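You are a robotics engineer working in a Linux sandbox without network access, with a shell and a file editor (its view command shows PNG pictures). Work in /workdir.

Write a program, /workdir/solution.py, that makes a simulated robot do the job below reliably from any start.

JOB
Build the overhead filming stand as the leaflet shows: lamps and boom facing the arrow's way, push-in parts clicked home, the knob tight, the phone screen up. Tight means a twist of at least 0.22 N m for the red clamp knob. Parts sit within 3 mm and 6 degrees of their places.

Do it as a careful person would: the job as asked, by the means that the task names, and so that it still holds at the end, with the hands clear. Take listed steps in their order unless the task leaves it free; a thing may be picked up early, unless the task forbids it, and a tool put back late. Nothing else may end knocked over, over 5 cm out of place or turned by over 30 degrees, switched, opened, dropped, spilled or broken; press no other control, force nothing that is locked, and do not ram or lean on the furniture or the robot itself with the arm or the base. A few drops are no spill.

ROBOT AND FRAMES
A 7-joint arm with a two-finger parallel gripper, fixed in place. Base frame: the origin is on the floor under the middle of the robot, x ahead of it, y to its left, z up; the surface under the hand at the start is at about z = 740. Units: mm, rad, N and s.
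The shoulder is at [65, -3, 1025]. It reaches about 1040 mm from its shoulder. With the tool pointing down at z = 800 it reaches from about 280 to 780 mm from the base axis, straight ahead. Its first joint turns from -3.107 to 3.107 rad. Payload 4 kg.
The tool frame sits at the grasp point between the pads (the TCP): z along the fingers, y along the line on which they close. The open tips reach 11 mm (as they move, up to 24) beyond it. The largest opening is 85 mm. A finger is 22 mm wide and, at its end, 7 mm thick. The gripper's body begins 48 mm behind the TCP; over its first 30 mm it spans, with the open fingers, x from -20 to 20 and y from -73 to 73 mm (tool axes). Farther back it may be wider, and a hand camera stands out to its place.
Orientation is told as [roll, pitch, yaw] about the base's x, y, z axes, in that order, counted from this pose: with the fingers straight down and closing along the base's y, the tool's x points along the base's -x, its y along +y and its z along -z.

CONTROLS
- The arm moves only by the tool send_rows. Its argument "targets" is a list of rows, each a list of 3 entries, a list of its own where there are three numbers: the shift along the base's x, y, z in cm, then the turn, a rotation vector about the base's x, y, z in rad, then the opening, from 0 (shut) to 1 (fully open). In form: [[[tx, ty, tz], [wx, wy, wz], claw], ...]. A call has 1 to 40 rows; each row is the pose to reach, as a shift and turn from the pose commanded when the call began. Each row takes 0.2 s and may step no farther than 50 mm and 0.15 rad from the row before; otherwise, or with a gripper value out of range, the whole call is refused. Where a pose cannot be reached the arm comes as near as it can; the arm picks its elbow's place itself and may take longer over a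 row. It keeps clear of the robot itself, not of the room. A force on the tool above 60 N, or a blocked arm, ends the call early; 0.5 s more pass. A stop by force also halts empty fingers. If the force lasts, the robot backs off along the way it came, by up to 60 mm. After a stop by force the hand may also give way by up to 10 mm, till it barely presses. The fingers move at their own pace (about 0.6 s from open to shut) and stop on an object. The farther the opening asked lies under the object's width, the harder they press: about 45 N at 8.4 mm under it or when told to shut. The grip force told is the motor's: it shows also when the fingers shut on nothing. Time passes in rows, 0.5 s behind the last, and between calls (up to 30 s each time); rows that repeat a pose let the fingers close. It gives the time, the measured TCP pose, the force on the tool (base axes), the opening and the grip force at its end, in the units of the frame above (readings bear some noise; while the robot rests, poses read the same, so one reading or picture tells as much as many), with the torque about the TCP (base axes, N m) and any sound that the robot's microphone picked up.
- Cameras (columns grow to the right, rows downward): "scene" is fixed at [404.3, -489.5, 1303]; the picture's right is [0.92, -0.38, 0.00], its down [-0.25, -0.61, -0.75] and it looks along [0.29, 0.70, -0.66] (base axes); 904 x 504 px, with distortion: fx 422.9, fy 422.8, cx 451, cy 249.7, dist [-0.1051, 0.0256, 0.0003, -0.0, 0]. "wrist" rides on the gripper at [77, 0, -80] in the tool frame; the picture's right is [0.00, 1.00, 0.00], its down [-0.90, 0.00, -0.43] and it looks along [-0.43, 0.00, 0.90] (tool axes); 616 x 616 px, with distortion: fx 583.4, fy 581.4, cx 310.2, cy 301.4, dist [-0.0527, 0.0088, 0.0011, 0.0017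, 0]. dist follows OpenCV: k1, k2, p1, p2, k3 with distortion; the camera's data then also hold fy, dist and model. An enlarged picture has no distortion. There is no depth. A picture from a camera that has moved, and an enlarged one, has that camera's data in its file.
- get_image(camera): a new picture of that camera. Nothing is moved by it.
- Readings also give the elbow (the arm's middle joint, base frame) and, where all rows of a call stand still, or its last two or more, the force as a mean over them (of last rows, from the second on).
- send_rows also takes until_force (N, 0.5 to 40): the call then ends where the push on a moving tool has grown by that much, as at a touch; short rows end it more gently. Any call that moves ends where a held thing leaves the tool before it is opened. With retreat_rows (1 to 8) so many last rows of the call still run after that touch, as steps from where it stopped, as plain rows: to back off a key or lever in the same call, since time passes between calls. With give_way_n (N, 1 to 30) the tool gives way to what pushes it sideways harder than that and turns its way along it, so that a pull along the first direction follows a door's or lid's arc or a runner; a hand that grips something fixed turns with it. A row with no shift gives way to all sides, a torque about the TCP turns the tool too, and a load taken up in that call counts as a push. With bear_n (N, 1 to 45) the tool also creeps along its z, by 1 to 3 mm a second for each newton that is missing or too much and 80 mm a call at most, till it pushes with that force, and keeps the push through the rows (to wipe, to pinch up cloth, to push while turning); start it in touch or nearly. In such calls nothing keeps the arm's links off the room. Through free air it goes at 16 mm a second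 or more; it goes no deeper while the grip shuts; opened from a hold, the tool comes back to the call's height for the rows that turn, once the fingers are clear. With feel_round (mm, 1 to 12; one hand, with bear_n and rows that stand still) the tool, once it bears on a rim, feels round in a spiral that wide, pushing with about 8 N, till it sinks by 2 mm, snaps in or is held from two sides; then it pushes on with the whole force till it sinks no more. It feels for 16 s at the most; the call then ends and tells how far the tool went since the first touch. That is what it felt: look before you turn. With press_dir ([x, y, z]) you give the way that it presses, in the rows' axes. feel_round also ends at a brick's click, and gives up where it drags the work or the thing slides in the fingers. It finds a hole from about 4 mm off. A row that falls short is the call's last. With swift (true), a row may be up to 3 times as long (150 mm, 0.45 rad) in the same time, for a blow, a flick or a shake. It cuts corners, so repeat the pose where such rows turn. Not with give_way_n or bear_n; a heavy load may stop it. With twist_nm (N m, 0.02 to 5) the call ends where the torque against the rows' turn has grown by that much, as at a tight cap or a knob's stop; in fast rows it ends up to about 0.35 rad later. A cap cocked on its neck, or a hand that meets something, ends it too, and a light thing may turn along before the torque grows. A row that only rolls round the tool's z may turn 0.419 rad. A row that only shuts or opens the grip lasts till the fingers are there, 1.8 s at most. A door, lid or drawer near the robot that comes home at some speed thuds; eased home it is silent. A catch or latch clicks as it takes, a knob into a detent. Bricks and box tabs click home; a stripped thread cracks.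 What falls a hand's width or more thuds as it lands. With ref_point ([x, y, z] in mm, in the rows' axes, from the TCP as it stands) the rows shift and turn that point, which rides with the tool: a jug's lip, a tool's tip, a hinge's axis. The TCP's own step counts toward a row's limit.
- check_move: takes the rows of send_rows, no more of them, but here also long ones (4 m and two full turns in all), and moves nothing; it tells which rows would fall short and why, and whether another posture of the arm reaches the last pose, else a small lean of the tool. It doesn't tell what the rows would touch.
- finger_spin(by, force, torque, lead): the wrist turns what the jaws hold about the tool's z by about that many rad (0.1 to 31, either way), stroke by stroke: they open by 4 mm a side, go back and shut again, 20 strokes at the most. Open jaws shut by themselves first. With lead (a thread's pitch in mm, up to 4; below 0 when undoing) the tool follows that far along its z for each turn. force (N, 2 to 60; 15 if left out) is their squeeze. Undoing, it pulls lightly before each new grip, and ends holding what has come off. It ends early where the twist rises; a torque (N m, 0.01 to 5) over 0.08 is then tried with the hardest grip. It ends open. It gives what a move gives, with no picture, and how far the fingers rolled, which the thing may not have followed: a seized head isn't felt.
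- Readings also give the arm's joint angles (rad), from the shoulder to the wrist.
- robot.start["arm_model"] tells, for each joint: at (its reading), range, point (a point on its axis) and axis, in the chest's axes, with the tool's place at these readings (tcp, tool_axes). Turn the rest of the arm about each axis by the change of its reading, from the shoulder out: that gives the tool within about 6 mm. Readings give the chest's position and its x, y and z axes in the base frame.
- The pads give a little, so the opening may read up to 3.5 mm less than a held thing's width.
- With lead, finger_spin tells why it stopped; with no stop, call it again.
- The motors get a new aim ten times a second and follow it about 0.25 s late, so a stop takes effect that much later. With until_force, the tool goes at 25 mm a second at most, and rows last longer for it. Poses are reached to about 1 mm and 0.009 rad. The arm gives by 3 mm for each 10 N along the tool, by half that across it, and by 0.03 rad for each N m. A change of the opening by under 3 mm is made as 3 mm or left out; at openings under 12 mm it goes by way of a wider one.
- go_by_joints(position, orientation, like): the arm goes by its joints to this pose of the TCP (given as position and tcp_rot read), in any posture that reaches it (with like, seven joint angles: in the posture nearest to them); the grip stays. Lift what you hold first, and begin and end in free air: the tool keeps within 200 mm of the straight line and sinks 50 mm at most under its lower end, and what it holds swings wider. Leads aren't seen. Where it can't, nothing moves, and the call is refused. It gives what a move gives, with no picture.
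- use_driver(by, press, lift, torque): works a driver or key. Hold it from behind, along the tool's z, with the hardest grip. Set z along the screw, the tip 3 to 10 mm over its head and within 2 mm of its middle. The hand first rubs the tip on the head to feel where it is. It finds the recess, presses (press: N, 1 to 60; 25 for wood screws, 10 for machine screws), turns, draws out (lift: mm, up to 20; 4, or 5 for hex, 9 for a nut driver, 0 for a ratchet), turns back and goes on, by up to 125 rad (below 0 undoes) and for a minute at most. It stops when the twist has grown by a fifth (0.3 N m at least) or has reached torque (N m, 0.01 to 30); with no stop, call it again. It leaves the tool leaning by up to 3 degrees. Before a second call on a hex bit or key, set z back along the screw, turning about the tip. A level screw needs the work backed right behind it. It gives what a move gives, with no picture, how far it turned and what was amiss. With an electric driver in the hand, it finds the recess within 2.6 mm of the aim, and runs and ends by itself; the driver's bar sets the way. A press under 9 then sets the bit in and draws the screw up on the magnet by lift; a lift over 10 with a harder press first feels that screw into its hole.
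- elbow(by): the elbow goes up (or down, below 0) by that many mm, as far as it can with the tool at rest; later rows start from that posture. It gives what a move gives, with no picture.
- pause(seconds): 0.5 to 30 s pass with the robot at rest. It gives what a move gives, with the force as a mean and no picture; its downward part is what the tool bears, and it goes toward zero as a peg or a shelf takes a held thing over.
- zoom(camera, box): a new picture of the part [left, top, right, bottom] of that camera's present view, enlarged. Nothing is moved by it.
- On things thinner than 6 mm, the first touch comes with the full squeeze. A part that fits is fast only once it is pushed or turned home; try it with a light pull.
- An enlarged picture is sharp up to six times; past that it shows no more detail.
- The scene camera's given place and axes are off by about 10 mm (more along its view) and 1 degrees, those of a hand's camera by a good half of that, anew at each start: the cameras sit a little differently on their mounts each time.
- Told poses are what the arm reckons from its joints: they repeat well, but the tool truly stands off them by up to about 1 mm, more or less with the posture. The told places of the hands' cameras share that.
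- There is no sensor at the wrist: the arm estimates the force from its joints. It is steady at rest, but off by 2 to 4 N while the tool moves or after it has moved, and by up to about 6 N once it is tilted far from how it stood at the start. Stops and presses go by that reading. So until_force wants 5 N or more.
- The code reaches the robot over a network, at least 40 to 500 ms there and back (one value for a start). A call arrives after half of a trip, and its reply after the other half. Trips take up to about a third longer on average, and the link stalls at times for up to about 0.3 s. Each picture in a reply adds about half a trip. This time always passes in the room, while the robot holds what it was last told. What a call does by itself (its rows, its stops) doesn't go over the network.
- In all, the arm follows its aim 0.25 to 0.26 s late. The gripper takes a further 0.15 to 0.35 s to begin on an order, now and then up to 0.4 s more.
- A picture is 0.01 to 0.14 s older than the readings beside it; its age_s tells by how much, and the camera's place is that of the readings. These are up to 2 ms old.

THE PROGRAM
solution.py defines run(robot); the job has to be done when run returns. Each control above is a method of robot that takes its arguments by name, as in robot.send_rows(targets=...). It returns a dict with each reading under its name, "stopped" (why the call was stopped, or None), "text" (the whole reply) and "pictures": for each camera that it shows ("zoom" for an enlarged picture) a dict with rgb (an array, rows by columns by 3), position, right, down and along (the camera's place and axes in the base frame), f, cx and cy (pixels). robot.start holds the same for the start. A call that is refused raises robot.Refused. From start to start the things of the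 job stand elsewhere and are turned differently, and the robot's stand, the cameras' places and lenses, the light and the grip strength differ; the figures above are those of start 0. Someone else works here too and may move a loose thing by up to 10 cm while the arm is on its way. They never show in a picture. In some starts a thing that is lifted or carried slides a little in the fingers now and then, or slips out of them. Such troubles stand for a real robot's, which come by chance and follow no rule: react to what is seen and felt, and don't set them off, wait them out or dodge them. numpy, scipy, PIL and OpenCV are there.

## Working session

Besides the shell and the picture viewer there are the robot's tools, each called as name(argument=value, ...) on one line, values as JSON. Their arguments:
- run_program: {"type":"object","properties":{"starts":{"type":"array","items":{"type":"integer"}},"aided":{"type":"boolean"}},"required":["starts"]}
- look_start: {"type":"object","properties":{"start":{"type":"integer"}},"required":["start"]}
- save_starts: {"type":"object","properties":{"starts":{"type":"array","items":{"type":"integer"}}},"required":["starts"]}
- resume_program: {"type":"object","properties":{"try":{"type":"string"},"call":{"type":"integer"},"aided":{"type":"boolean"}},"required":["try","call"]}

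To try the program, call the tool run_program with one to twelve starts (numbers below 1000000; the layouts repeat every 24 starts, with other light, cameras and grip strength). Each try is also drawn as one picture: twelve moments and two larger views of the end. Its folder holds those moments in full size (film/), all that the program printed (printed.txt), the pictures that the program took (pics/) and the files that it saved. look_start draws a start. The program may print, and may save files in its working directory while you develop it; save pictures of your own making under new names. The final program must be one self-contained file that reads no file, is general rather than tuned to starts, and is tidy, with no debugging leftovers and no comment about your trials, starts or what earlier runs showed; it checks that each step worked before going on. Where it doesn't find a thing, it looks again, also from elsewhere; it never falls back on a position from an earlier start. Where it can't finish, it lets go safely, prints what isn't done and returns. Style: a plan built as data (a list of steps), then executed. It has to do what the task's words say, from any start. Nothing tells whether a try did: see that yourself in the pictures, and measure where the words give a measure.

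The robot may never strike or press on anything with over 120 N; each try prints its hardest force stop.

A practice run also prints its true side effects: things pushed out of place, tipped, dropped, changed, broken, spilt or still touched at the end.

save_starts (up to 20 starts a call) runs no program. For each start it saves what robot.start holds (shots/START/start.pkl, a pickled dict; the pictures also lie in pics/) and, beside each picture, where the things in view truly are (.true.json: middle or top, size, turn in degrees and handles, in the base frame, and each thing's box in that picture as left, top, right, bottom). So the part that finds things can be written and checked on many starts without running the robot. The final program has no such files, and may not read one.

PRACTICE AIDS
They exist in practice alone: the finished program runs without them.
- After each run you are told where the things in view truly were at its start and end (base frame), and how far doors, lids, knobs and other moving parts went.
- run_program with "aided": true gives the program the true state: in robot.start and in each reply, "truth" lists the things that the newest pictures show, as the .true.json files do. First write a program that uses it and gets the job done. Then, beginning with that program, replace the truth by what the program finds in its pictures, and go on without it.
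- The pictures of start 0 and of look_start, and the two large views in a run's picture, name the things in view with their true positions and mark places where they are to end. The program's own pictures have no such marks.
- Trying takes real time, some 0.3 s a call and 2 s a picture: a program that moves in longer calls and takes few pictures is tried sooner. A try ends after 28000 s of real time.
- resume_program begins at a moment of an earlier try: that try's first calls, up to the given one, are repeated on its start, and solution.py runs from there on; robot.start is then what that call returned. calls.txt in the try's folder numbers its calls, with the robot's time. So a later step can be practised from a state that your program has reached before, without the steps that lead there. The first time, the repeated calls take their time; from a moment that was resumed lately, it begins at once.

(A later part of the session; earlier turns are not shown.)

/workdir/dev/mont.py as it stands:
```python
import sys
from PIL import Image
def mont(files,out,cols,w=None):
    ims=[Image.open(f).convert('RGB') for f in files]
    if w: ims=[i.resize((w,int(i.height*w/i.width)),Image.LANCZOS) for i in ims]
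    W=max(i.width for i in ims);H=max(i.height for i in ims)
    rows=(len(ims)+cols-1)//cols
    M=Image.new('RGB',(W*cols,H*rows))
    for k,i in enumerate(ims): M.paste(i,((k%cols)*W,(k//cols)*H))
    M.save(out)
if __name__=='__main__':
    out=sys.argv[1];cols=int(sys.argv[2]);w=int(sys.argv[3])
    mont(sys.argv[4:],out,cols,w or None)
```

```bash
cd /workdir
for s in 0 1 2 3 4 5 6 7 8 9 10 11; do echo "== $s"; grep -h "trouble\|pop\|thud\|out of reach\|park " runs/018_start$s/printed.txt | cut -c1-200 | head -14; done
```

```text
== 0
trouble: no place to look from
trouble: no place to look from
trouble: no place to look from
trouble: no place to look from
trouble: no place to look from
== 1
  park lamp cost 0.20 w 36 skew 0.00 open 56.0 grip [ 2.43  0.   91.36] rpy [ 0.  10.3  0. ]
trouble: the lamp did not go in
      > 243 t 610.3 {} F [2.9, 1.4, -0.8] Mz -0.03 gap 35.6 p [201.6, -298.3, 1088.0] out of reach, approached as far as the arm can: row 1 (row 1: joint 1 at its end (1 is at the shoulder); short by 
trouble: row 1 steps farther than a row can; nothing moved
      > 248 t 621.2 {} F [-0.1, -0.8, -0.7] Mz -0.13 gap 85.2 p [213.3, -299.7, 1151.3] out of reach, approached as far as the arm can: row 2 (row 2: joint 1 at its end (1 is at the shoulder); short b
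trouble: row 1 steps farther than a row can; nothing moved
      > 251 t 627.1 {'until_force': 15} F [1.1, 0.9, -2.4] Mz -0.18 gap 85.2 p [212.6, -299.1, 1185.3] out of reach, approached as far as the arm can: row 3 (row 3: joint 1 at its end (1 is at the sho
      > 253 t 629.8 {} F [0.7, 0.6, -1.1] Mz -0.09 gap 85.2 p [218.6, -300.3, 1185.2] out of reach, approached as far as the arm can: row 1 (row 1: joint 1 at its end (1 is at the shoulder); short by 
trouble: row 1 steps farther than a row can; nothing moved
      > 256 t 635.0 {'until_force': 15} F [0.3, -0.2, -1.2] Mz -0.13 gap 85.2 p [217.8, -298.5, 1200.8] out of reach, approached as far as the arm can: row 2 (row 2: joint 1 at its end (1 is at the sh
      > 258 t 637.9 {} F [0.3, -0.1, 0.0] Mz -0.12 gap 85.2 p [226.9, -299.3, 1198.1] out of reach, approached as far as the arm can: row 2 (row 2: joint 1 at its end (1 is at the shoulder); short by 
trouble: row 1 steps farther than a row can; nothing moved
      > 261 t 642.8 {'until_force': 15} F [0.3, 0.6, -1.3] Mz 0.01 gap 85.2 p [227.1, -298.5, 1210.7] out of reach, approached as far as the arm can: row 1 (row 1: joint 1 at its end (1 is at the shou
== 2
  park weight cost 0.00 w 38 skew 0.00 open 58.0 grip [-0.    0.   25.83] rpy [ 0. -0.  0.]
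  park weight cost 0.00 w 38 skew 0.00 open 58.0 grip [ 0.   -0.   25.83] rpy [  0.  -0. 120.]
  park column None
trouble: the weight slipped
      > 491 t 1202.1 {} F [1.4, 0.5, -1.4] Mz -0.02 gap 0.0 p [532.1, -135.8, 993.4] heard: thud | stopped in row 16: the held thing left the tool; the commanded pose is now the measured one
trouble: the cradle slipped
  park cradle None
trouble: no way to take the cradle
  park cradle None
trouble: no way to take the cradle
  park cradle None
trouble: no way to take the cradle
  park cradle None
trouble: no way to take the cradle
== 3
  park weight cost 0.00 w 38 skew 0.00 open 58.0 grip [-0.    0.   25.83] rpy [ 0. -0.  0.]
== 4
  park weight cost 0.00 w 38 skew 0.00 open 58.0 grip [-0.   -0.   25.83] rpy [ 0.  0. 15.]
      > 321 t 677.1 {'twist_nm': 0.22} F [0.1, 1.9, 3.2] Mz 0.09 gap 40.7 p [575.4, -15.5, 949.7] heard: pop | stopped in row 6: the torque grew by the amount asked; the commanded pose is now the meas
      > 369 t 757.5 {} F [-3.5, -0.3, 2.2] Mz 0.04 gap 0.0 p [447.1, 240.4, 1022.0] heard: thud | stopped in row 12: the held thing left the tool; the commanded pose is now the measured one
trouble: the weight slipped
== 5
trouble: the boom is not seen in the hand
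== 6
== 7
trouble: the knob is not in its place
trouble: no knob was found
trouble: no knob was found
trouble: no knob was found
trouble: no knob was found
== 8
  park weight cost 0.00 w 38 skew 0.00 open 58.0 grip [-0.    0.   25.83] rpy [ 0. -0.  0.]
== 9
  park knob cost 0.77 w 40.6 skew 0.05 open 65.11495558718636 grip [ 5.95 -1.89 26.72] rpy [  2.7 -16.2 135.9]
trouble: no place to look from
trouble: no place to look from
trouble: no place to look from
trouble: no place to look from
trouble: no place to look from
== 10
trouble: the lamp did not go in
trouble: the lamp did not go in
  park lamp cost 1.27 w 22.4 skew 0.02 open 42.78760361717722 grip [ -0.07 -13.91  72.39] rpy [-177.3   68.    92.6]
trouble: the rows must be a list of 1 to 40 entries
  park phone None
trouble: no way to take the phone
  park phone None
trouble: no way to take the phone
== 11
```

```bash
cd /workdir; for s in 0 1 2 3 4 5 6 7 8 9 10 11; do echo "== $s"; grep -h "^STEP" runs/018_start$s/printed.txt | awk '{for(i=1;i<=NF;i++) if($i=="t") printf "%s ", $(i+1)}'; echo; grep -h "  survey" runs/018_start$s/printed.txt | head -1 | cut -c1-330; done
```

```text
== 0
122.4 226.6 
  survey crad [449 -73 754] t0; boom [721 -10 778] t0; phon [ 555 -236  763] t0; knob [522 325 757] t0; weig [509 234 757] t0; weig [332 153 750] t0; lamp [738 415 790] t1; lamp [818 -88 747] t90; colu [640 246 834] t0; micr [689 189 792] t0
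== 1
54.5 192.8 440.6 
  survey crad [ 557 -154  762] t3; boom [758 -63 778] t0; phon [ 605 -286  763] t0; knob [636 244 756] t0; weig [556 252 757] t0; weig [405 156 748] t0; lamp [767 243 795] t0; lamp [768 323 798] t1; colu [655 -70 834] t0; micr [754 110 791] t0
== 2
131.9 321.0 429.1 523.0 606.1 649.2 959.7 1118.3 1166.5 
  survey crad [ 510 -153  762] t4; boom [ 690 -132  776] t0; phon [ 554 -286  763] t0; knob [472 246 756] t0; weig [536 -76 756] t0; weig [533 150 756] t0; lamp [710 286 797] t1; lamp [719 373 787] t1; colu [778  54 815] t36; micr [582 229 791] t0
== 3
54.7 185.4 251.8 314.2 373.8 422.0 732.6 787.2 834.4 898.0 
  survey crad [ 606 -180  764] t0; boom [ 740 -204  778] t0; phon [ 605 -286  763] t0; knob [379 142 748] t0; weig [588 -70 757] t0; weig [509 138 755] t25; lamp [759 369 788] t1; lamp [711 262 797] t1; colu [740  89 833] t0; micr [680 193 791] t0
== 4
52.2 178.7 251.6 319.9 388.6 431.8 691.0 737.8 835.0 898.3 
  survey crad [ 443 -169  754] t0; boom [ 637 -146  777] t0; phon [ 556 -335  764] t0; knob [472 187 756] t0; weig [552 116 756] t0; weig [474  98 756] t0; lamp [702 201 795] t0; lamp [732 283 786] t0; colu [702  25 834] t0; micr [702 -71 792] t0
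== 5
51.2 149.2 228.0 315.6 387.1 478.1 738.5 788.2 844.7 922.7 
  survey crad [ 582 -153  762] t5; boom [747 -11 776] t0; phon [ 603 -287  762] t0; knob [399 127 748] t0; weig [534 184 756] t0; weig [387 206 749] t10; lamp [687 240 795] t0; lamp [781 270 787] t2; colu [660 -60 833] t0; micr [ 757 -151  790] t0
== 6
53.8 149.4 220.9 287.6 351.9 395.9 657.7 707.1 756.1 821.8 
  survey crad [-117 -411  760] t16; boom [  32 -647  777] t0; phon [-234 -506  763] t0; knob [ 305 -547  757] t0; weig [ 324 -454  757] t0; weig [ 225 -408  754] t22; lamp [ 358 -653  798] t1; lamp [ 413 -639  788] t1; colu [ 197 -548  834] t0; micr [ 264 -668  792] t0
== 7
51.8 132.4 211.1 275.6 339.1 375.6 
  survey crad [ 448 -155  753] t0; boom [ 690 -203  778] t0; phon [ 556 -285  763] t0; knob [396 267 747] t8; weig [518 271 757] t0; weig [445 152 747] t4; lamp [670 345 797] t1; lamp [719 296 796] t1; colu [629 175 834] t0; micr [707  55 791] t0
== 8
54.1 167.9 244.7 317.0 382.2 420.2 689.4 737.6 787.0 854.5 
  survey crad [ 448 -214  754] t0; boom [ 690 -302  777] t1; phon [ 556 -383  763] t0; knob [599 177 757] t0; weig [520  60 757] t0; weig [514 175 757] t0; lamp [715 174 798] t2; lamp [695 269 789] t0; colu [691 115 834] t0; micr [722  49 791] t0
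== 9
108.5 223.4 
  survey crad [ 445 -166  754] t0; boom [ 689 -204  776] t0; phon [ 554 -285  763] t0; knob [457 128 755] t25; weig [516 260 756] t0; weig [431 208 750] t15; lamp [ 857 -120  793] t24; lamp [ 829 -189  784] t16; colu [690  29 834] t0; micr [719 189 792] t0
== 10
54.2 327.1 789.1 938.1 1036.4 1116.5 1515.3 1594.6 1669.2 1764.6 
  survey crad [ 541 -232  762] t3; boom [ 697 -142  777] t0; phon [ 555 -385  764] t0; knob [601 165 757] t0; weig [399 208 747] t7; weig [447 107 752] t14; lamp [684 164 797] t1; lamp [738 186 788] t0; colu [712 105 834] t0; micr [697  45 791] t0
== 11
58.4 167.2 246.0 314.3 383.0 424.0 722.2 771.4 811.2 885.3 
  survey crad [ 493 -175  763] t2; boom [ 708 -206  778] t0; phon [ 555 -286  764] t0; knob [346 178 749] t0; weig [544 239 756] t0; weig [471 177 757] t0; lamp [618 242 795] t0; lamp [678 361 788] t2; colu [600 -60 834] t0; micr [664 -54 793] t0
```

```bash
cd /workdir; for s in 0 9; do echo "== $s"; sed -n '1,/STEP 0/p' runs/018_start$s/printed.txt | cut -c1-200; done; echo == 10; grep -n "found\|search\|survey\|seek\|trouble\|STEP\|locate" runs/018_start10/printed.txt | cut -c1-210 | sed -n '12,75p'
```

```text
== 0
  [1] search for ['cradle', 'boom', 'phone', 'knob', 'weight', 'weight', 'lamp', 'lamp', 'column', 'microphone'] in 9 views
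  found cradle 1 0.59 [449.13 -72.91 754.03]
  found boom 1 0.79 [721.05  -9.96 777.92]
  found phone 1 0.71 [ 555.15 -235.61  762.6 ]
  found knob 1 0.7 [522.1  324.62 757.13]
  found weight 1 0.8 [509.21 233.67 757.1 ]
  found weight 1 0.62 [331.79 152.89 750.28]
  found lamp 1 0.63 [738.38 414.75 790.37]
  found lamp 1 0.13 [754.7    4.91 785.9 ]
  found column 1 0.56 [640.43 245.98 834.24]
  found microphone 1 0.59 [689.26 188.68 791.67]
  [2] search for ['lamp'] in 17 views
  found lamp 1 0.43 [805.39 -29.81 791.87]
  found lamp 2 0.7 [818.35 -88.05 746.99]
  survey crad [449 -73 754] t0; boom [721 -10 778] t0; phon [ 555 -236  763] t0; knob [522 325 757] t0; weig [509 234 757] t0; weig [332 153 750] t0; lamp [738 415 790] t1; lamp [818 -88 747] t90; col
STEP 0 microphone after call 52 t 122.4 wall 465 cpu 78 {'send_rows': 148, 'get_image': 52, 'zoom': 15}
== 9
  [1] search for ['cradle', 'boom', 'phone', 'knob', 'weight', 'weight', 'lamp', 'lamp', 'column', 'microphone'] in 9 views
  found cradle 1 0.6 [ 445.08 -166.44  753.57]
  found boom 1 0.75 [ 688.89 -203.58  776.41]
  found phone 1 0.71 [ 553.81 -284.78  762.52]
  found knob 1 0.56 [457.17 128.26 754.74]
  found weight 1 0.84 [516.   259.91 756.45]
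  found weight 1 0.65 [430.84 208.09 749.95]
  found lamp 1 0.2 [ 790.82 -100.27  792.97]
  found lamp 1 0.2 [ 790.82 -100.27  792.97]
  found column 1 0.6 [689.95  29.16 833.7 ]
  found microphone 1 0.62 [719.43 188.94 791.85]
  [2] search for ['lamp', 'lamp'] in 17 views
  found lamp 1 0.53 [ 857.28 -120.09  793.36]
  found lamp 1 0.53 [ 828.8  -188.72  783.6 ]
  survey crad [ 445 -166  754] t0; boom [ 689 -204  776] t0; phon [ 554 -285  763] t0; knob [457 128 755] t25; weig [516 260 756] t0; weig [431 208 750] t15; lamp [ 857 -120  793] t24; lamp [ 829 -189
STEP 0 microphone after call 50 t 108.5 wall 380 cpu 51 {'send_rows': 129, 'get_image': 44, 'zoom': 14}
== 10
12:  survey crad [ 541 -232  762] t3; boom [ 697 -142  777] t0; phon [ 555 -385  764] t0; knob [601 165 757] t0; weig [399 208 747] t7; weig [447 107 752] t14; lamp [684 164 797] t1; lamp [738 186 788] t0; colu
13:STEP 0 microphone after call 33 t 54.2 wall 259 cpu 37 {'send_rows': 70, 'get_image': 24, 'zoom': 12}
20:  [2] locate microphone m 0.62 d [-0.09  0.03  0.53] [  -0.    -0.  -111.8] at [696.46  44.7  749.43] rpy [   0.    -0.  -142.3]
21:  [3] search for ['phone'] in 4 views
22:  found phone 1 0.34 [841.01  92.61 745.72]
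23:  found phone 2 0.4 [847.67 117.61 802.16]
24:  found phone 8 0.42 [ 795.23 -214.45  773.66]
25:  seek crad [ 541 -232  762] t3; boom [ 697 -142  777] t0; phon MISSING; knob [601 165 757] t0; weig [399 208 747] t7; weig [447 107 752] t14; lamp [684 164 797] t1; lamp [738 186 788] t0; colu [712 105 834]
26:  [4] search for ['phone'] in 9 views
27:  found phone 1 0.72 [ 555.51 -385.45  762.71]
28:  survey crad [ 541 -232  762] t3; boom [ 697 -142  777] t0; phon [ 556 -385  763] t0; knob [601 165 757] t0; weig [399 208 747] t7; weig [447 107 752] t14; lamp [684 164 797] t1; lamp [738 186 788] t0; colu
29:  [5] locate microphone m 0.61 d [-0.98  0.05  0.69] [ 0.  -0.  47.2] at [695.48  44.75 750.12] rpy [  0.   -0.  -95.1]
30:  [6] search for ['phone'] in 4 views
31:  found phone 1 0.63 [801.05 -81.06 765.71]
32:  seek crad [ 541 -232  762] t3; boom [ 697 -142  777] t0; phon [801 -81 766] t30; knob [601 165 757] t0; weig [399 208 747] t7; weig [447 107 752] t14; lamp [684 164 797] t1; lamp [738 186 788] t0; colu [71
33:  [7] locate microphone m 0.67 d [ 1.28 -0.52 -2.28] [ 0.   0.  14.9] at [696.76  44.23 747.84] rpy [  0.   -0.  -80.3]
34:  [8] search for ['phone'] in 4 views
35:  found phone 1 0.38 [841.71  92.77 746.84]
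36:  found phone 2 0.32 [840.87 117.52 802.4 ]
37:  found phone 8 0.62 [ 811.32 -116.5   801.72]
38:  seek crad [ 541 -232  762] t3; boom [ 697 -142  777] t0; phon [ 811 -116  802] t59; knob [601 165 757] t0; weig [399 208 747] t7; weig [447 107 752] t14; lamp [684 164 797] t1; lamp [738 186 788] t0; colu 
39:  [9] locate microphone m 0.65 d [-0.08  0.05  0.71] [ -0.   -0.  -11.7] at [696.69  44.28 748.55] rpy [  0.  -0. -92.]
58:STEP 1 left lamp after call 125 t 327.1 wall 1082 cpu 406 {'send_rows': 417, 'get_image': 109, 'zoom': 19}
60:  [18] locate lamp m 0.57 d [-0.4  -0.58 -1.4 ] [-0.3  1.  -0.7] at [684.35 164.21 749.98] rpy [  0.   -0.  -93.4]
61:  [19] locate lamp m 0.62 d [ 0.94 -0.28 -1.54] [-0.  -0.   0.7] at [738.63 185.42 740.07] rpy [ -0.    0.  144.9]
97:trouble: the lamp did not go in
101:  [40] locate lamp m 0.04 d [ 1.28 -3.51 -1.  ] [0.2 0.2 9.6] at [ 392.39 -299.94  740.19] rpy [  0.    0.  -80.5]
102:  [41] search for ['lamp'] in 4 views
103:  found lamp 1 0.3 [ 525.51 -518.92  784.23]
104:  found lamp 2 0.45 [ 420.5  -295.13  755.33]
105:  found lamp 8 0.45 [ 420.52 -295.11  755.38]
106:  seek crad [ 541 -232  762] t3; boom [ 697 -142  777] t0; phon [ 811 -116  802] t59; knob [601 165 757] t0; weig [399 208 747] t7; weig [447 107 752] t14; lamp [ 421 -295  755] t75; lamp [738 186 786] t0; 
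107:  [42] locate lamp m 0.56 d [-0.34  0.25  1.  ] [-0.5  0.2 -0.3] at [ 375.72 -295.33  744.59] rpy [-75.4   0.4 -89.2]
108:  [43] locate lamp m 0.67 d [1.29 0.54 0.67] [ 0.4 -1.4  0.3] at [739.92 185.97 740.74] rpy [ -1.1   1.  145.2]
144:trouble: the lamp did not go in
148:  [64] locate lamp m 0.55 d [-0.24 -0.17 -0.11] [0.1 0.1 0.1] at [ 375.47 -295.5   744.47] rpy [-75.4   0.4 -89.1]
149:  [65] locate lamp m 0.64 d [ 0.48  2.42 -4.74] [0.  0.1 0. ] at [391.37 -94.53 740.41] rpy [  0.   -0.  -89.8]
170:STEP 2 right lamp after call 286 t 789.1 wall 2189 cpu 623 {'send_rows': 1224, 'get_image': 156, 'zoom': 61}
172:  [74] locate lamp m 0.55 d [0.14 0.12 0.47] [-0.2  0.1 -0.1] at [ 375.62 -295.37  744.94] rpy [-75.5   0.3 -89.1]
177:  [76] locate lamp m 0.58 d [  2.97   1.68 -13.41] [-10.2   4.8  -1.2] at [ 416.02 -254.42  746.11] rpy [-78.9   1.1 149. ]
198:STEP 3 column after call 340 t 938.1 wall 2503 cpu 692 {'send_rows': 1445, 'get_image': 174, 'zoom': 66}
200:  [85] locate column m 0.68 d [ 0.04  0.   -0.1 ] [-0.  0.  0.] at [712.35 104.49 749.95] rpy [ 0.   0.  84.7]
221:STEP 4 boom after call 375 t 1036.4 wall 2730 cpu 764 {'send_rows': 1584, 'get_image': 185, 'zoom': 71}
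223:  [94] locate boom m 0.71 d [0.4  0.27 0.77] [ 0.   0.1 -0. ] at [ 699.71 -165.33  750.77] rpy [-0.  -0.  96.6]
236:STEP 5 knob after call 401 t 1116.5 wall 2919 cpu 831 {'send_rows': 1692, 'get_image': 194, 'zoom': 76}
238:  [103] locate knob m 0.57 d [0.02 0.07 0.03] [0.  0.  0.2] at [600.54 164.67 749.74] rpy [-0.   0.  -6.6]
300:trouble: the rows must be a list of 1 to 40 entries
344:STEP 6 lower weight after call 600 t 1515.3 wall 3968 cpu 907 {'send_rows': 2642, 'get_image': 211, 'zoom': 83}
346:  [116] locate weight m 0.80 d [-2.48 -0.1   0.7 ] [  0.1   7.5 -36.6] at [397.52 208.28 740.72] rpy [  0.  -0. -19.]
347:  [117] locate weight m 0.71 d [-0.89  0.52 -0.26] [-0.5 -2.1  3.9] at [447.93 107.32 745.  ] rpy [ -0.  -16.5 -10.1]
361:STEP 7 upper weight after call 628 t 1594.6 wall 4198 cpu 995 {'send_rows': 2766, 'get_image': 224, 'zoom': 88}
363:  [127] locate weight m 0.70 d [ 0.02  0.07 -0.09] [ 0.1  0.3 -0. ] at [447.94 107.39 744.9 ] rpy [ -0.  -16.3 -10.2]
377:STEP 8 cradle after call 652 t 1669.2 wall 4419 cpu 1093 {'send_rows': 2874, 'get_image': 233, 'zoom': 94}
379:  [137] locate cradle m 0.64 d [ 0.03  0.9  -0.64] [ 1.2 -0.3  0.5] at [ 541.34 -231.96  749.94] rpy [-2.2  0.5 45.4]
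399:STEP 9 phone after call 686 t 1764.6 wall 4728 cpu 1202 {'send_rows': 3055, 'get_image': 246, 'zoom': 99}
400:  [147] locate phone m 0.44 d [-1.37 -0.27  2.17] [-1.9  0.  -2.8] at [ 813.55 -116.53  801.74] rpy [ 59.2   0.5 -90.6]
403:trouble: no way to take the phone
404:  [148] locate phone m 0.52 d [ 6.09  2.83 -8.82] [ 7.2  1.8 13.3] at [ 819.64 -113.7   792.92] rpy [ 58.1   7.7 -77.4]
407:trouble: no way to take the phone
408:  [149] locate phone m 0.40 d [-7.26 -3.38 14.39] [-11.2  -1.5 -19.7] at [ 812.38 -117.09  807.3 ] rpy [ 59.1  -3.4 -97.1]
409:  [150] search for ['phone'] in 4 views
410:  found phone 1 0.38 [794.9  -28.07 767.99]
411:  found phone 2 0.11 [ 792.67 -175.44  798.13]
412:  found phone 8 0.37 [ 803.78 -272.61  796.51]
```

```bash
cd /workdir; sed -n '58,170p' runs/018_start10/printed.txt | cut -c1-170 | grep -v "host foot\|found\|seek\|search"
```

```text
STEP 1 left lamp after call 125 t 327.1 wall 1082 cpu 406 {'send_rows': 417, 'get_image': 109, 'zoom': 19}
  ahead phone inf
  [18] locate lamp m 0.57 d [-0.4  -0.58 -1.4 ] [-0.3  1.  -0.7] at [684.35 164.21 749.98] rpy [  0.   -0.  -93.4]
  [19] locate lamp m 0.62 d [ 0.94 -0.28 -1.54] [-0.  -0.   0.7] at [738.63 185.42 740.07] rpy [ -0.    0.  144.9]
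  grasp cost 1.06 w 22.4 skew 0.00 open 42.4 grip [-0.   -9.73 89.09] rpy [  0.   41.3 -90. ]
  [20] before grasp lamp m 0.61 d [ 0.02 -0.63  0.35] [0.2 0.1 0.3] at [684.37 163.59 750.33] rpy [ -0.1   0.2 -93.1]
  [21] in hand lamp m 0.69 d [11.19 -0.22 -2.59] [ 0.4 -7.8 -0.2] at [ 632.77 -101.31  812.01] rpy [  7.6   0.5 -89.9]
  [23] in hand lamp m 0.72 d [ 0.13 -0.08  0.03] [-0.  -0.1  0. ] at [ 619.97 -102.02  778.74] rpy [ -0.3   0.  -90. ]
      > 147 t 402.6 {'until_force': 7} F [2.8, 0.2, 1.4] Mz 0.02 gap 22.1 p [611.8, -101.2, 870.7] stopped in row 3: force; 
  lowered 14.08
      > 148 t 419.8 {'bear_n': 12, 'feel_round': 3} F [1.8, -1.2, 12.9] Mz 0.07 gap 22.1 p [609.6, -101.4, 870.3] the tool went since the first touch: [-2.3, -0.4, -0.2]
  felt 15.88
  [25] in hand lamp m 0.73 d [ 0.13 -0.02 -0.08] [-0.  -0.  -0.1] at [ 618.96 -102.08  778.66] rpy [  0.3   0.1 -88.6]
  misfit 1.35 15.54 0.03
  [27] in hand lamp m 0.72 d [ 0.27 -0.07  0.02] [-0.  -0.2 -0.1] at [ 619.34 -102.21  815.07] rpy [  0.5   0.  -88.7]
  [29] in hand lamp m 0.74 d [ 0.21 -0.17  0.19] [-0.1 -0.1  0.1] at [ 619.99 -101.97  779.26] rpy [ -0.4   0.1 -90. ]
      > 157 t 428.9 {'until_force': 7} F [2.7, -1.2, 2.5] Mz 0.24 gap 22.1 p [612.1, -100.8, 870.6] stopped in row 3: force; 
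  lowered 13.8
      > 158 t 436.6 {'bear_n': 12, 'feel_round': 3} F [2.0, -1.9, 3.2] Mz 0.3 gap 22.1 p [605.8, -99.0, 858.9] the tool went since the first touch: [-6.1, 1.8, -11.7] | s
  felt 2.1
  [31] in hand lamp m 0.72 d [ 0.1  -0.08 -0.01] [-0.1 -0.1 -0.1] at [615.31 -99.98 765.25] rpy [  0.6   0.  -90.1]
  misfit 5.45 1.97 0.01
  [33] in hand lamp m 0.73 d [ 0.22 -0.11 -0.06] [-0.1 -0.1 -0.1] at [ 615.11 -100.41  814.8 ] rpy [  0.7  -0.1 -90.1]
  [35] in hand lamp m 0.72 d [-0.06 -0.09  0.03] [-0.1  0.   0. ] at [ 620.61 -102.96  779.36] rpy [ -0.   -0.2 -90.1]
      > 167 t 446.1 {'until_force': 7} F [1.2, -1.5, 3.3] Mz 0.31 gap 22.1 p [612.3, -101.1, 870.4] stopped in row 3: force; 
  lowered 13.4
      > 168 t 453.7 {'bear_n': 12, 'feel_round': 3} F [2.7, 1.1, 2.4] Mz -0.06 gap 22.1 p [605.5, -100.8, 858.8] the tool went since the first touch: [-6.5, 0.4, -11.6] |
  felt 1.8
  [37] in hand lamp m 0.72 d [-0.11 -0.09  0.13] [-0.1  0.1  0. ] at [ 615.24 -101.53  765.22] rpy [  0.7   0.1 -89.9]
  misfit 5.13 1.84 0.01
trouble: the lamp did not go in
  [39] in hand lamp m 0.72 d [ 5.49  0.14 -4.13] [ 0.  -4.2 -0.1] at [ 395.28 -295.81  776.68] rpy [  3.9   0.2 -90. ]
      > 177 t 468.2 {'until_force': 6} F [2.4, -0.9, 2.7] Mz 0.23 gap 22.1 p [384.1, -295.4, 839.5] stopped in row 5: force; 
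  ahead phone inf
  [40] locate lamp m 0.04 d [ 1.28 -3.51 -1.  ] [0.2 0.2 9.6] at [ 392.39 -299.94  740.19] rpy [  0.    0.  -80.5]
  [42] locate lamp m 0.56 d [-0.34  0.25  1.  ] [-0.5  0.2 -0.3] at [ 375.72 -295.33  744.59] rpy [-75.4   0.4 -89.2]
  [43] locate lamp m 0.67 d [1.29 0.54 0.67] [ 0.4 -1.4  0.3] at [739.92 185.97 740.74] rpy [ -1.1   1.  145.2]
  grasp cost 0.69 w 36 skew 0.00 open 56.0 grip [ 6.98  0.   89.65] rpy [ 0.  30.9  0. ]
  [44] before grasp lamp m 0.67 d [-0.72  0.28  0.86] [ 0.4  0.6 -0.2] at [739.21 186.25 741.6 ] rpy [ -1.1   0.2 145. ]
  [45] in hand lamp m 0.78 d [-0.05  0.72  0.11] [-0.4 -0.1 -0.1] at [ 619.59 -100.16  815.83] rpy [ -0.1  -0.2 -90.2]
  [47] in hand lamp m 0.79 d [ 0.   -0.05  0.  ] [-0.  0.  0.] at [ 621.04 -101.56  779.22] rpy [ -0.1  -0.2 -90.1]
      > 216 t 612.8 {'until_force': 7} F [1.3, 0.0, -0.2] Mz 0.39 gap 36.1 p [621.5, -110.6, 868.2] stopped in row 3: force; 
  lowered 15.44
      > 217 t 620.2 {'bear_n': 12, 'feel_round': 3} F [3.2, -0.2, 1.0] Mz 0.49 gap 36.1 p [619.3, -113.9, 857.1] the tool went since the first touch: [-1.9, -3.3, -11.0] 
  felt 4.54
  [49] in hand lamp m 0.78 d [0.01 0.43 0.1 ] [ 0.3 -0.   0. ] at [ 620.24 -102.61  768.03] rpy [  0.6   1.8 -90. ]
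  misfit 1.67 4.81 0.03
  [51] in hand lamp m 0.79 d [-0.04  0.04 -0.06] [0.  0.  0.1] at [ 619.98 -102.98  814.86] rpy [  0.5   1.9 -90. ]
  [53] in hand lamp m 0.78 d [0.   0.01 0.05] [-0. -0. -0.] at [ 621.12 -101.39  779.08] rpy [ -0.2   0.1 -90.1]
      > 226 t 629.7 {'until_force': 7} F [3.3, -2.9, 2.6] Mz 0.43 gap 36.1 p [621.9, -110.5, 867.8] stopped in row 3: force; 
  lowered 14.9
      > 227 t 647.7 {'bear_n': 12, 'feel_round': 3} F [-1.1, 1.7, 10.5] Mz 0.37 gap 36.1 p [621.4, -111.2, 857.1] the tool went since the first touch: [1.0, -0.5, -0.2]
  felt 5.3
  [55] in hand lamp m 0.79 d [ 0.06 -1.1   0.03] [-0.8 -0.   0.1] at [ 620.08 -103.22  768.98] rpy [ -0.7  -0.  -89.9]
  misfit 1.63 5.66 0.01
  [57] in hand lamp m 0.78 d [ 0.06  0.01 -0.03] [ 0. -0. -0.] at [ 622.51 -107.02  815.89] rpy [ -0.1  -0.6 -90.1]
  [59] in hand lamp m 0.78 d [ 0.03 -0.02  0.03] [-0. -0.  0.] at [ 622.17 -104.16  780.01] rpy [  0.2  -0.2 -90.1]
      > 236 t 657.1 {'until_force': 7} F [2.7, -0.7, 3.1] Mz 0.49 gap 36.1 p [621.9, -112.0, 867.9] stopped in row 3: force; 
  lowered 15.35
      > 237 t 664.1 {'bear_n': 12, 'feel_round': 3} F [2.9, -0.8, 2.4] Mz 0.49 gap 36.1 p [617.8, -114.6, 856.9] the tool went since the first touch: [-4.0, -2.8, -11.1] 
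  felt 4.45
  [61] in hand lamp m 0.77 d [0.04 0.43 0.08] [ 0.3 -0.  -0.1] at [ 619.92 -102.78  768.05] rpy [  1.4   2.  -90.3]
  misfit 1.57 4.78 0.04
trouble: the lamp did not go in
  [63] in hand lamp m 0.78 d [ 0.   -0.01  0.42] [-0.  -0.1  0.1] at [390.38 -96.12 781.51] rpy [  0.1   0.  -89.9]
      > 246 t 677.0 {'until_force': 6} F [0.7, -1.0, 2.0] Mz 0.17 gap 36.1 p [391.1, -105.3, 834.0] stopped in row 4: force; 
  ahead phone inf
  [64] locate lamp m 0.55 d [-0.24 -0.17 -0.11] [0.1 0.1 0.1] at [ 375.47 -295.5   744.47] rpy [-75.4   0.4 -89.1]
  [65] locate lamp m 0.64 d [ 0.48  2.42 -4.74] [0.  0.1 0. ] at [391.37 -94.53 740.41] rpy [  0.   -0.  -89.8]
  grasp cost 0.00 w 36 skew 0.00 open 56.0 grip [-0.    0.   91.58] rpy [ 0. -0.  0.]
  [66] before grasp lamp m 0.67 d [ 0.77 -0.42  0.56] [-0.1 -0.  -0. ] at [392.14 -94.95 740.97] rpy [  0.   -0.1 -89.9]
  [67] in hand lamp m 0.74 d [-0.09 -1.08 -1.04] [-0.1  0.4  0.3] at [ 620.25 -102.44  813.9 ] rpy [ -0.7   0.1 -90. ]
  [69] in hand lamp m 0.74 d [-0.03  0.06 -0.06] [0.1 0.  0.1] at [ 621.1  -101.23  779.02] rpy [ -0.1   0.3 -90.3]
      > 268 t 745.2 {'until_force': 7} F [2.1, -2.7, 2.1] Mz 0.07 gap 36.1 p [621.6, -100.2, 866.6] stopped in row 4: force; 
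  lowered 10.79
      > 269 t 763.2 {'bear_n': 12, 'feel_round': 3} F [0.9, -0.4, 7.8] Mz 0.03 gap 36.1 p [620.4, -100.8, 855.8] the tool went since the first touch: [0.9, -0.3, -0.1]
  felt 0.09
  [71] in hand lamp m 0.73 d [ 0.24 -0.9  -0.18] [-0.6  0.1 -0.6] at [ 620.79 -103.41  762.74] rpy [ -0.6  -0.  -90.5]
  misfit 1.88 -0.29 0.01
      > 278 t 774.5 {'until_force': 7} F [1.1, -2.0, 2.1] Mz 0.25 gap 0.0 p [622.8, -103.4, 879.2] stopped in row 5: force; 
      > 279 t 777.5 {'bear_n': 13} F [-0.1, -1.1, 13.2] Mz 0.24 gap 0.0 p [623.2, -103.2, 878.9] 
  pressed 13 -1.03 1 0
      > 280 t 780.6 {'bear_n': 17} F [-1.3, -0.8, 16.9] Mz 0.29 gap 0.0 p [623.0, -103.3, 878.0] heard: snap
  pressed 17 -1.93 2 0
  [73] inspect lamp m 0.66 d [-0.13  1.3  -0.03] [-0.  -0.8  0. ] at [ 620.72 -101.58  763.02] rpy [  0.2  -0.2 -90.5]
  result 0.1 -0.01 0.01
STEP 2 right lamp after call 286 t 789.1 wall 2189 cpu 623 {'send_rows': 1224, 'get_image': 156, 'zoom': 61}
```

```bash
cd /workdir; sed -n '/STEP 2/,/search/p' runs/018_start1/printed.txt | cut -c1-170 | grep -v "host foot\|found\|seek\|search"
```

```text
STEP 2 right lamp after call 180 t 440.6 wall 1035 cpu 66 {'send_rows': 675, 'get_image': 130, 'zoom': 44}
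  [37] locate lamp m 0.66 d [ 0.07  0.03 -0.01] [-0.1 -0.  -0.1] at [770.04 323.26 750.91] rpy [  1.3  -0.1 -92.6]
  grasp cost 0.36 w 22.4 skew 0.00 open 42.4 grip [-0.   -3.93 92.22] rpy [  0.   15.5 -90. ]
  [38] before grasp lamp m 0.70 d [ 0.96  0.2  -0.28] [-0.   0.9  0.2] at [771.01 323.46 750.63] rpy [  0.4  -0.1 -92.4]
  [39] in hand lamp m 0.77 d [-3.99 -0.    0.67] [-0.2  3.3 -0.1] at [575.27  -0.98 814.91] rpy [ -3.3  -0.4 -90.3]
  [41] in hand lamp m 0.68 d [ 0.46 -0.15 -0.1 ] [-0.1 -0.4  0. ] at [581.16  -0.6  778.67] rpy [  0.3   0.  -90.2]
      > 197 t 478.1 {'until_force': 7} F [0.2, 0.5, -1.1] Mz 0.04 gap 22.0 p [575.0, -0.5, 867.0] stopped in row 3: force; 
  lowered 12.63
      > 198 t 486.4 {'bear_n': 12, 'feel_round': 3} F [2.9, 0.2, -1.2] Mz -0.26 gap 22.0 p [568.8, -0.3, 858.3] the tool went since the first touch: [-5.5, 0.4, -8.6] | s
  felt 3.93
  [43] in hand lamp m 0.70 d [-0.35  0.01  0.2 ] [ 0.   0.3 -0.1] at [577.95  -1.03 767.14] rpy [  1.9  -0.5 -90.3]
  misfit 2.75 4.28 0.03
  [45] in hand lamp m 0.71 d [ 0.26  0.02 -0.04] [ 0.  -0.2 -0. ] at [578.11  -0.82 814.07] rpy [  2.1  -0.5 -90.4]
  [47] in hand lamp m 0.70 d [-0.09 -0.02 -0.  ] [-0.   0.1  0.1] at [579.95  -0.8  778.69] rpy [ -0.1  -0.2 -89.8]
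      > 207 t 498.7 {'until_force': 7} F [0.1, 0.8, 0.4] Mz -0.13 gap 22.0 p [574.7, -1.0, 866.8] stopped in row 3: force; 
  lowered 12.73
      > 208 t 507.1 {'bear_n': 12, 'feel_round': 3} F [2.4, -0.4, -0.6] Mz -0.1 gap 22.0 p [569.6, 0.8, 857.4] the tool went since the first touch: [-4.7, 1.8, -9.4] | st
  felt 3.33
  [49] in hand lamp m 0.68 d [ 0.34 -0.03 -0.04] [-0.  -0.3 -0. ] at [577.86  -1.06 766.  ] rpy [  1.5  -1.3 -90.1]
  misfit 2.63 3.29 0.03
  [51] in hand lamp m 0.69 d [-0.14  0.    0.06] [0.  0.1 0. ] at [577.82  -0.94 814.39] rpy [  1.5  -1.3 -90.1]
  [53] in hand lamp m 0.69 d [-0.18 -0.08  0.05] [-0.1  0.2  0.1] at [580.24  -0.07 779.03] rpy [  0.1  -0.1 -90. ]
      > 217 t 519.4 {'until_force': 7} F [0.0, 2.1, -0.3] Mz -0.24 gap 22.0 p [574.3, -1.6, 866.7] stopped in row 3: force; 
  lowered 12.61
      > 218 t 528.4 {'bear_n': 12, 'feel_round': 3} F [1.4, -0.4, -0.7] Mz -0.17 gap 22.0 p [569.7, 1.6, 856.6] the tool went since the first touch: [-4.2, 2.7, -10.0] | 
  felt 2.51
  [55] in hand lamp m 0.67 d [ 0.75 -0.12 -0.2 ] [-0.1 -0.6 -0. ] at [577.54  -1.06 765.24] rpy [  1.4  -1.8 -90.2]
  misfit 2.38 2.49 0.04
trouble: the lamp did not go in
  [57] in hand lamp m 0.80 d [ 0.55  0.08 -0.07] [ 0.1 -0.4 -0. ] at [ 390.89 -276.83  780.25] rpy [  0.3  -0.  -90. ]
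      > 227 t 546.2 {'until_force': 6} F [0.6, 0.9, -1.3] Mz -0.06 gap 22.0 p [385.4, -278.1, 833.1] stopped in row 5: force; 
  [58] locate lamp m 0.03 d [-4.52  9.44  1.82] [ 6.1  5.1 -6. ] at [ 386.3  -268.49  743.28] rpy [ -5.    5.7 -96.3]
```

```bash
cd /workdir; grep -h "feel_round" runs/018_start*/printed.txt | cut -c1-400 | sed 's/.*Mz//' ; for s in 0 1 2 3 4 5 6 7 8 9 10 11; do echo -n "$s: "; grep -h "lowered" runs/018_start$s/printed.txt | awk '{printf "%s ", $2}'; echo; done; cd runs/018_start10; python3 ../../dev/mont.py /tmp/m.png 3 520 n023* n024_* n047_* n048_* n053_* n069_* 2>&1 | tail -1; ls n023*
```

```text
 -0.01 gap 23.6 p [578.5, 82.2, 857.4] the tool went since the first touch: [-1.2, 1.2, -0.7]
 -0.03 gap 36.0 p [666.9, 0.9, 854.8] the tool went since the first touch: [-3.2, -1.5, -10.7] | stopped in row 5: it sank and bears again, or is held from two sides; the commanded pose is now the measured one
 -0.26 gap 22.0 p [568.8, -0.3, 858.3] the tool went since the first touch: [-5.5, 0.4, -8.6] | stopped in row 5: it sank and bears again, or is held from two sides; the commanded pose is now the measured one
 -0.1 gap 22.0 p [569.6, 0.8, 857.4] the tool went since the first touch: [-4.7, 1.8, -9.4] | stopped in row 5: it sank and bears again, or is held from two sides; the commanded pose is now the measured one
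 -0.17 gap 22.0 p [569.7, 1.6, 856.6] the tool went since the first touch: [-4.2, 2.7, -10.0] | stopped in row 5: it sank and bears again, or is held from two sides; the commanded pose is now the measured one
 0.07 gap 22.1 p [609.6, -101.4, 870.3] the tool went since the first touch: [-2.3, -0.4, -0.2]
 0.3 gap 22.1 p [605.8, -99.0, 858.9] the tool went since the first touch: [-6.1, 1.8, -11.7] | stopped in row 5: it sank and bears again, or is held from two sides; the commanded pose is now the measured one
 -0.06 gap 22.1 p [605.5, -100.8, 858.8] the tool went since the first touch: [-6.5, 0.4, -11.6] | stopped in row 5: it sank and bears again, or is held from two sides; the commanded pose is now the measured one
 0.49 gap 36.1 p [619.3, -113.9, 857.1] the tool went since the first touch: [-1.9, -3.3, -11.0] | stopped in row 5: it sank and bears again, or is held from two sides; the commanded pose is now the measured one
 0.37 gap 36.1 p [621.4, -111.2, 857.1] the tool went since the first touch: [1.0, -0.5, -0.2]
 0.49 gap 36.1 p [617.8, -114.6, 856.9] the tool went since the first touch: [-4.0, -2.8, -11.1] | stopped in row 5: it sank and bears again, or is held from two sides; the commanded pose is now the measured one
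 0.03 gap 36.1 p [620.4, -100.8, 855.8] the tool went since the first touch: [0.9, -0.3, -0.1]
 0.32 gap 22.1 p [522.5, -103.3, 856.6] the tool went since the first touch: [-1.1, -1.1, -10.8] | stopped in row 5: it sank and bears again, or is held from two sides; the commanded pose is now the measured one
 0.04 gap 40.0 p [575.0, -68.6, 947.7] the tool went since the first touch: [-0.5, 2.3, -10.5] | stopped in row 5: it sank and bears again, or is held from two sides; the commanded pose is now the measured one
 -0.09 gap 35.8 p [619.2, 8.1, 874.1] the tool went since the first touch: [-0.6, 0.6, -0.2]
 0.02 gap 22.1 p [533.9, -2.3, 855.8] the tool went since the first touch: [0.9, -0.6, -0.1]
 0.08 gap 21.8 p [585.1, -2.9, 855.0] the tool went since the first touch: [0.9, -0.5, -0.1]
 -0.07 gap 36.0 p [620.7, 3.1, 855.3] the tool went since the first touch: [0.9, -0.6, 0.0]
0: -1.45 -1.8 -1.88 
1: 10.37 -0.43 11.12 12.63 12.73 12.61 
2: -0.1 12.02 1.16 10.8 0.61 -0.02 5.17 -0.33 -0.22 
3: -0.7 -0.07 0.56 1.23 0.19 5.36 -0.14 -0.07 2.26 -0.27 
4: -0.75 -0.11 0.77 0.86 -0.24 5.28 0.44 1.02 2.71 -0.26 
5: 0.02 1.29 11.42 1.54 -0.08 5.19 -1.57 -1.84 2.49 -0.13 
6: 0.31 1.08 1.05 1.86 0.77 5.43 -0.32 -0.53 3.02 -0.21 
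7: -0.11 9.65 0.81 1.53 0.18 5.25 
8: -1.96 -0.4 -0.08 0.61 0.22 5.38 0.14 1.18 2.64 -0.24 
9: -0.66 
10: -0.35 14.08 13.8 13.4 15.44 14.9 15.35 10.79 11.25 1.63 0.03 5.77 -0.43 0.44 3.22 -0.42 
11: -0.85 0.38 0.62 1.53 0.09 5.44 -0.32 -0.18 12.13 -0.15 
PIL.UnidentifiedImageError: cannot identify image file 'n023.pkl'
n023.pkl
n023_in_hand_lamp.jpg
```

```bash
cd /workdir/runs/018_start10; python3 ../../dev/mont.py /tmp/m.png 3 520 n023_*.jpg n024_*.jpg n032_*.jpg n047_*.jpg n048_*.jpg n050_*.jpg; sed -n '62,145p' printed.txt | grep "host" | cut -c1-150
```

```text
  [22] host foot m 0.79 d [-0.75 -0.58  0.09] [ 0.   0.  -0.1] at [575.27 -57.84 749.89] rpy [ -0.1  -0.  -90.1]
  [24] host foot m 0.54 d [ 0.11 -0.31  0.16] [-0.  -0.  -0.1] at [575.38 -58.14 750.05] rpy [ -0.1  -0.  -90.1]
  [26] host foot m 0.55 d [-0.08  0.11  0.13] [-0. -0.  0.] at [575.31 -58.03 750.17] rpy [ -0.1  -0.  -90.1]
  [28] host foot m 0.61 d [0.15 0.02 0.04] [-0.   0.   0.1] at [575.46 -58.02 750.22] rpy [ -0.1  -0.  -90. ]
  [30] host foot m 0.56 d [-0.02  0.01  0.09] [ 0. -0. -0.] at [575.44 -58.01 750.3 ] rpy [ -0.1  -0.  -90. ]
  [32] host foot m 0.58 d [-0.05  0.09  0.04] [ 0. -0. -0.] at [575.39 -57.92 750.34] rpy [ -0.1  -0.  -90. ]
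  [34] host foot m 0.74 d [-0.09 -0.12  0.02] [ 0.  0. -0.] at [575.3  -58.04 750.36] rpy [ -0.1  -0.  -90. ]
  [36] host foot m 0.53 d [ 0.2  -0.34  0.07] [ 0. -0.  0.] at [575.51 -58.38 750.43] rpy [ -0.1  -0.  -90. ]
  [38] host foot m 0.55 d [-0.21  0.21  0.01] [ 0. -0.  0.] at [575.3  -58.17 750.45] rpy [ -0.1  -0.  -90. ]
  [46] host foot m 0.85 d [ 0.75  0.99 -0.02] [0. 0. 0.] at [576.04 -57.18 750.42] rpy [ -0.1   0.  -90. ]
  [48] host foot m 0.58 d [ 0.38 -0.42 -0.01] [ 0.   0.  -0.1] at [576.43 -57.6  750.41] rpy [ -0.1   0.  -90. ]
  [50] host foot m 0.82 d [-0.11  0.24 -0.04] [0. 0. 0.] at [576.31 -57.36 750.37] rpy [ -0.1   0.  -90. ]
  [52] host foot m 0.88 d [-0.18 -0.31  0.09] [ 0. -0.  0.] at [576.14 -57.66 750.46] rpy [ -0.1   0.1 -90. ]
  [54] host foot m 0.59 d [0.18 0.2  0.16] [ 0.   0.  -0.1] at [576.32 -57.46 750.62] rpy [ -0.2   0.1 -90.1]
  [56] host foot m 0.71 d [-0.34 -0.14 -0.1 ] [ 0.   0.  -0.1] at [575.98 -57.6  750.52] rpy [ -0.2   0.1 -90.2]
  [58] host foot m 0.86 d [ 0.07  0.03 -0.17] [0. 0. 0.] at [576.05 -57.56 750.35] rpy [ -0.2   0.1 -90.2]
  [60] host foot m 0.84 d [ 0.07 -0.06  0.14] [ 0. -0. -0.] at [576.12 -57.62 750.48] rpy [ -0.2   0.1 -90.2]
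  [62] host foot m 0.72 d [-0.06  0.29  0.03] [ 0.  0. -0.] at [576.06 -57.33 750.51] rpy [ -0.2   0.1 -90.3]
```

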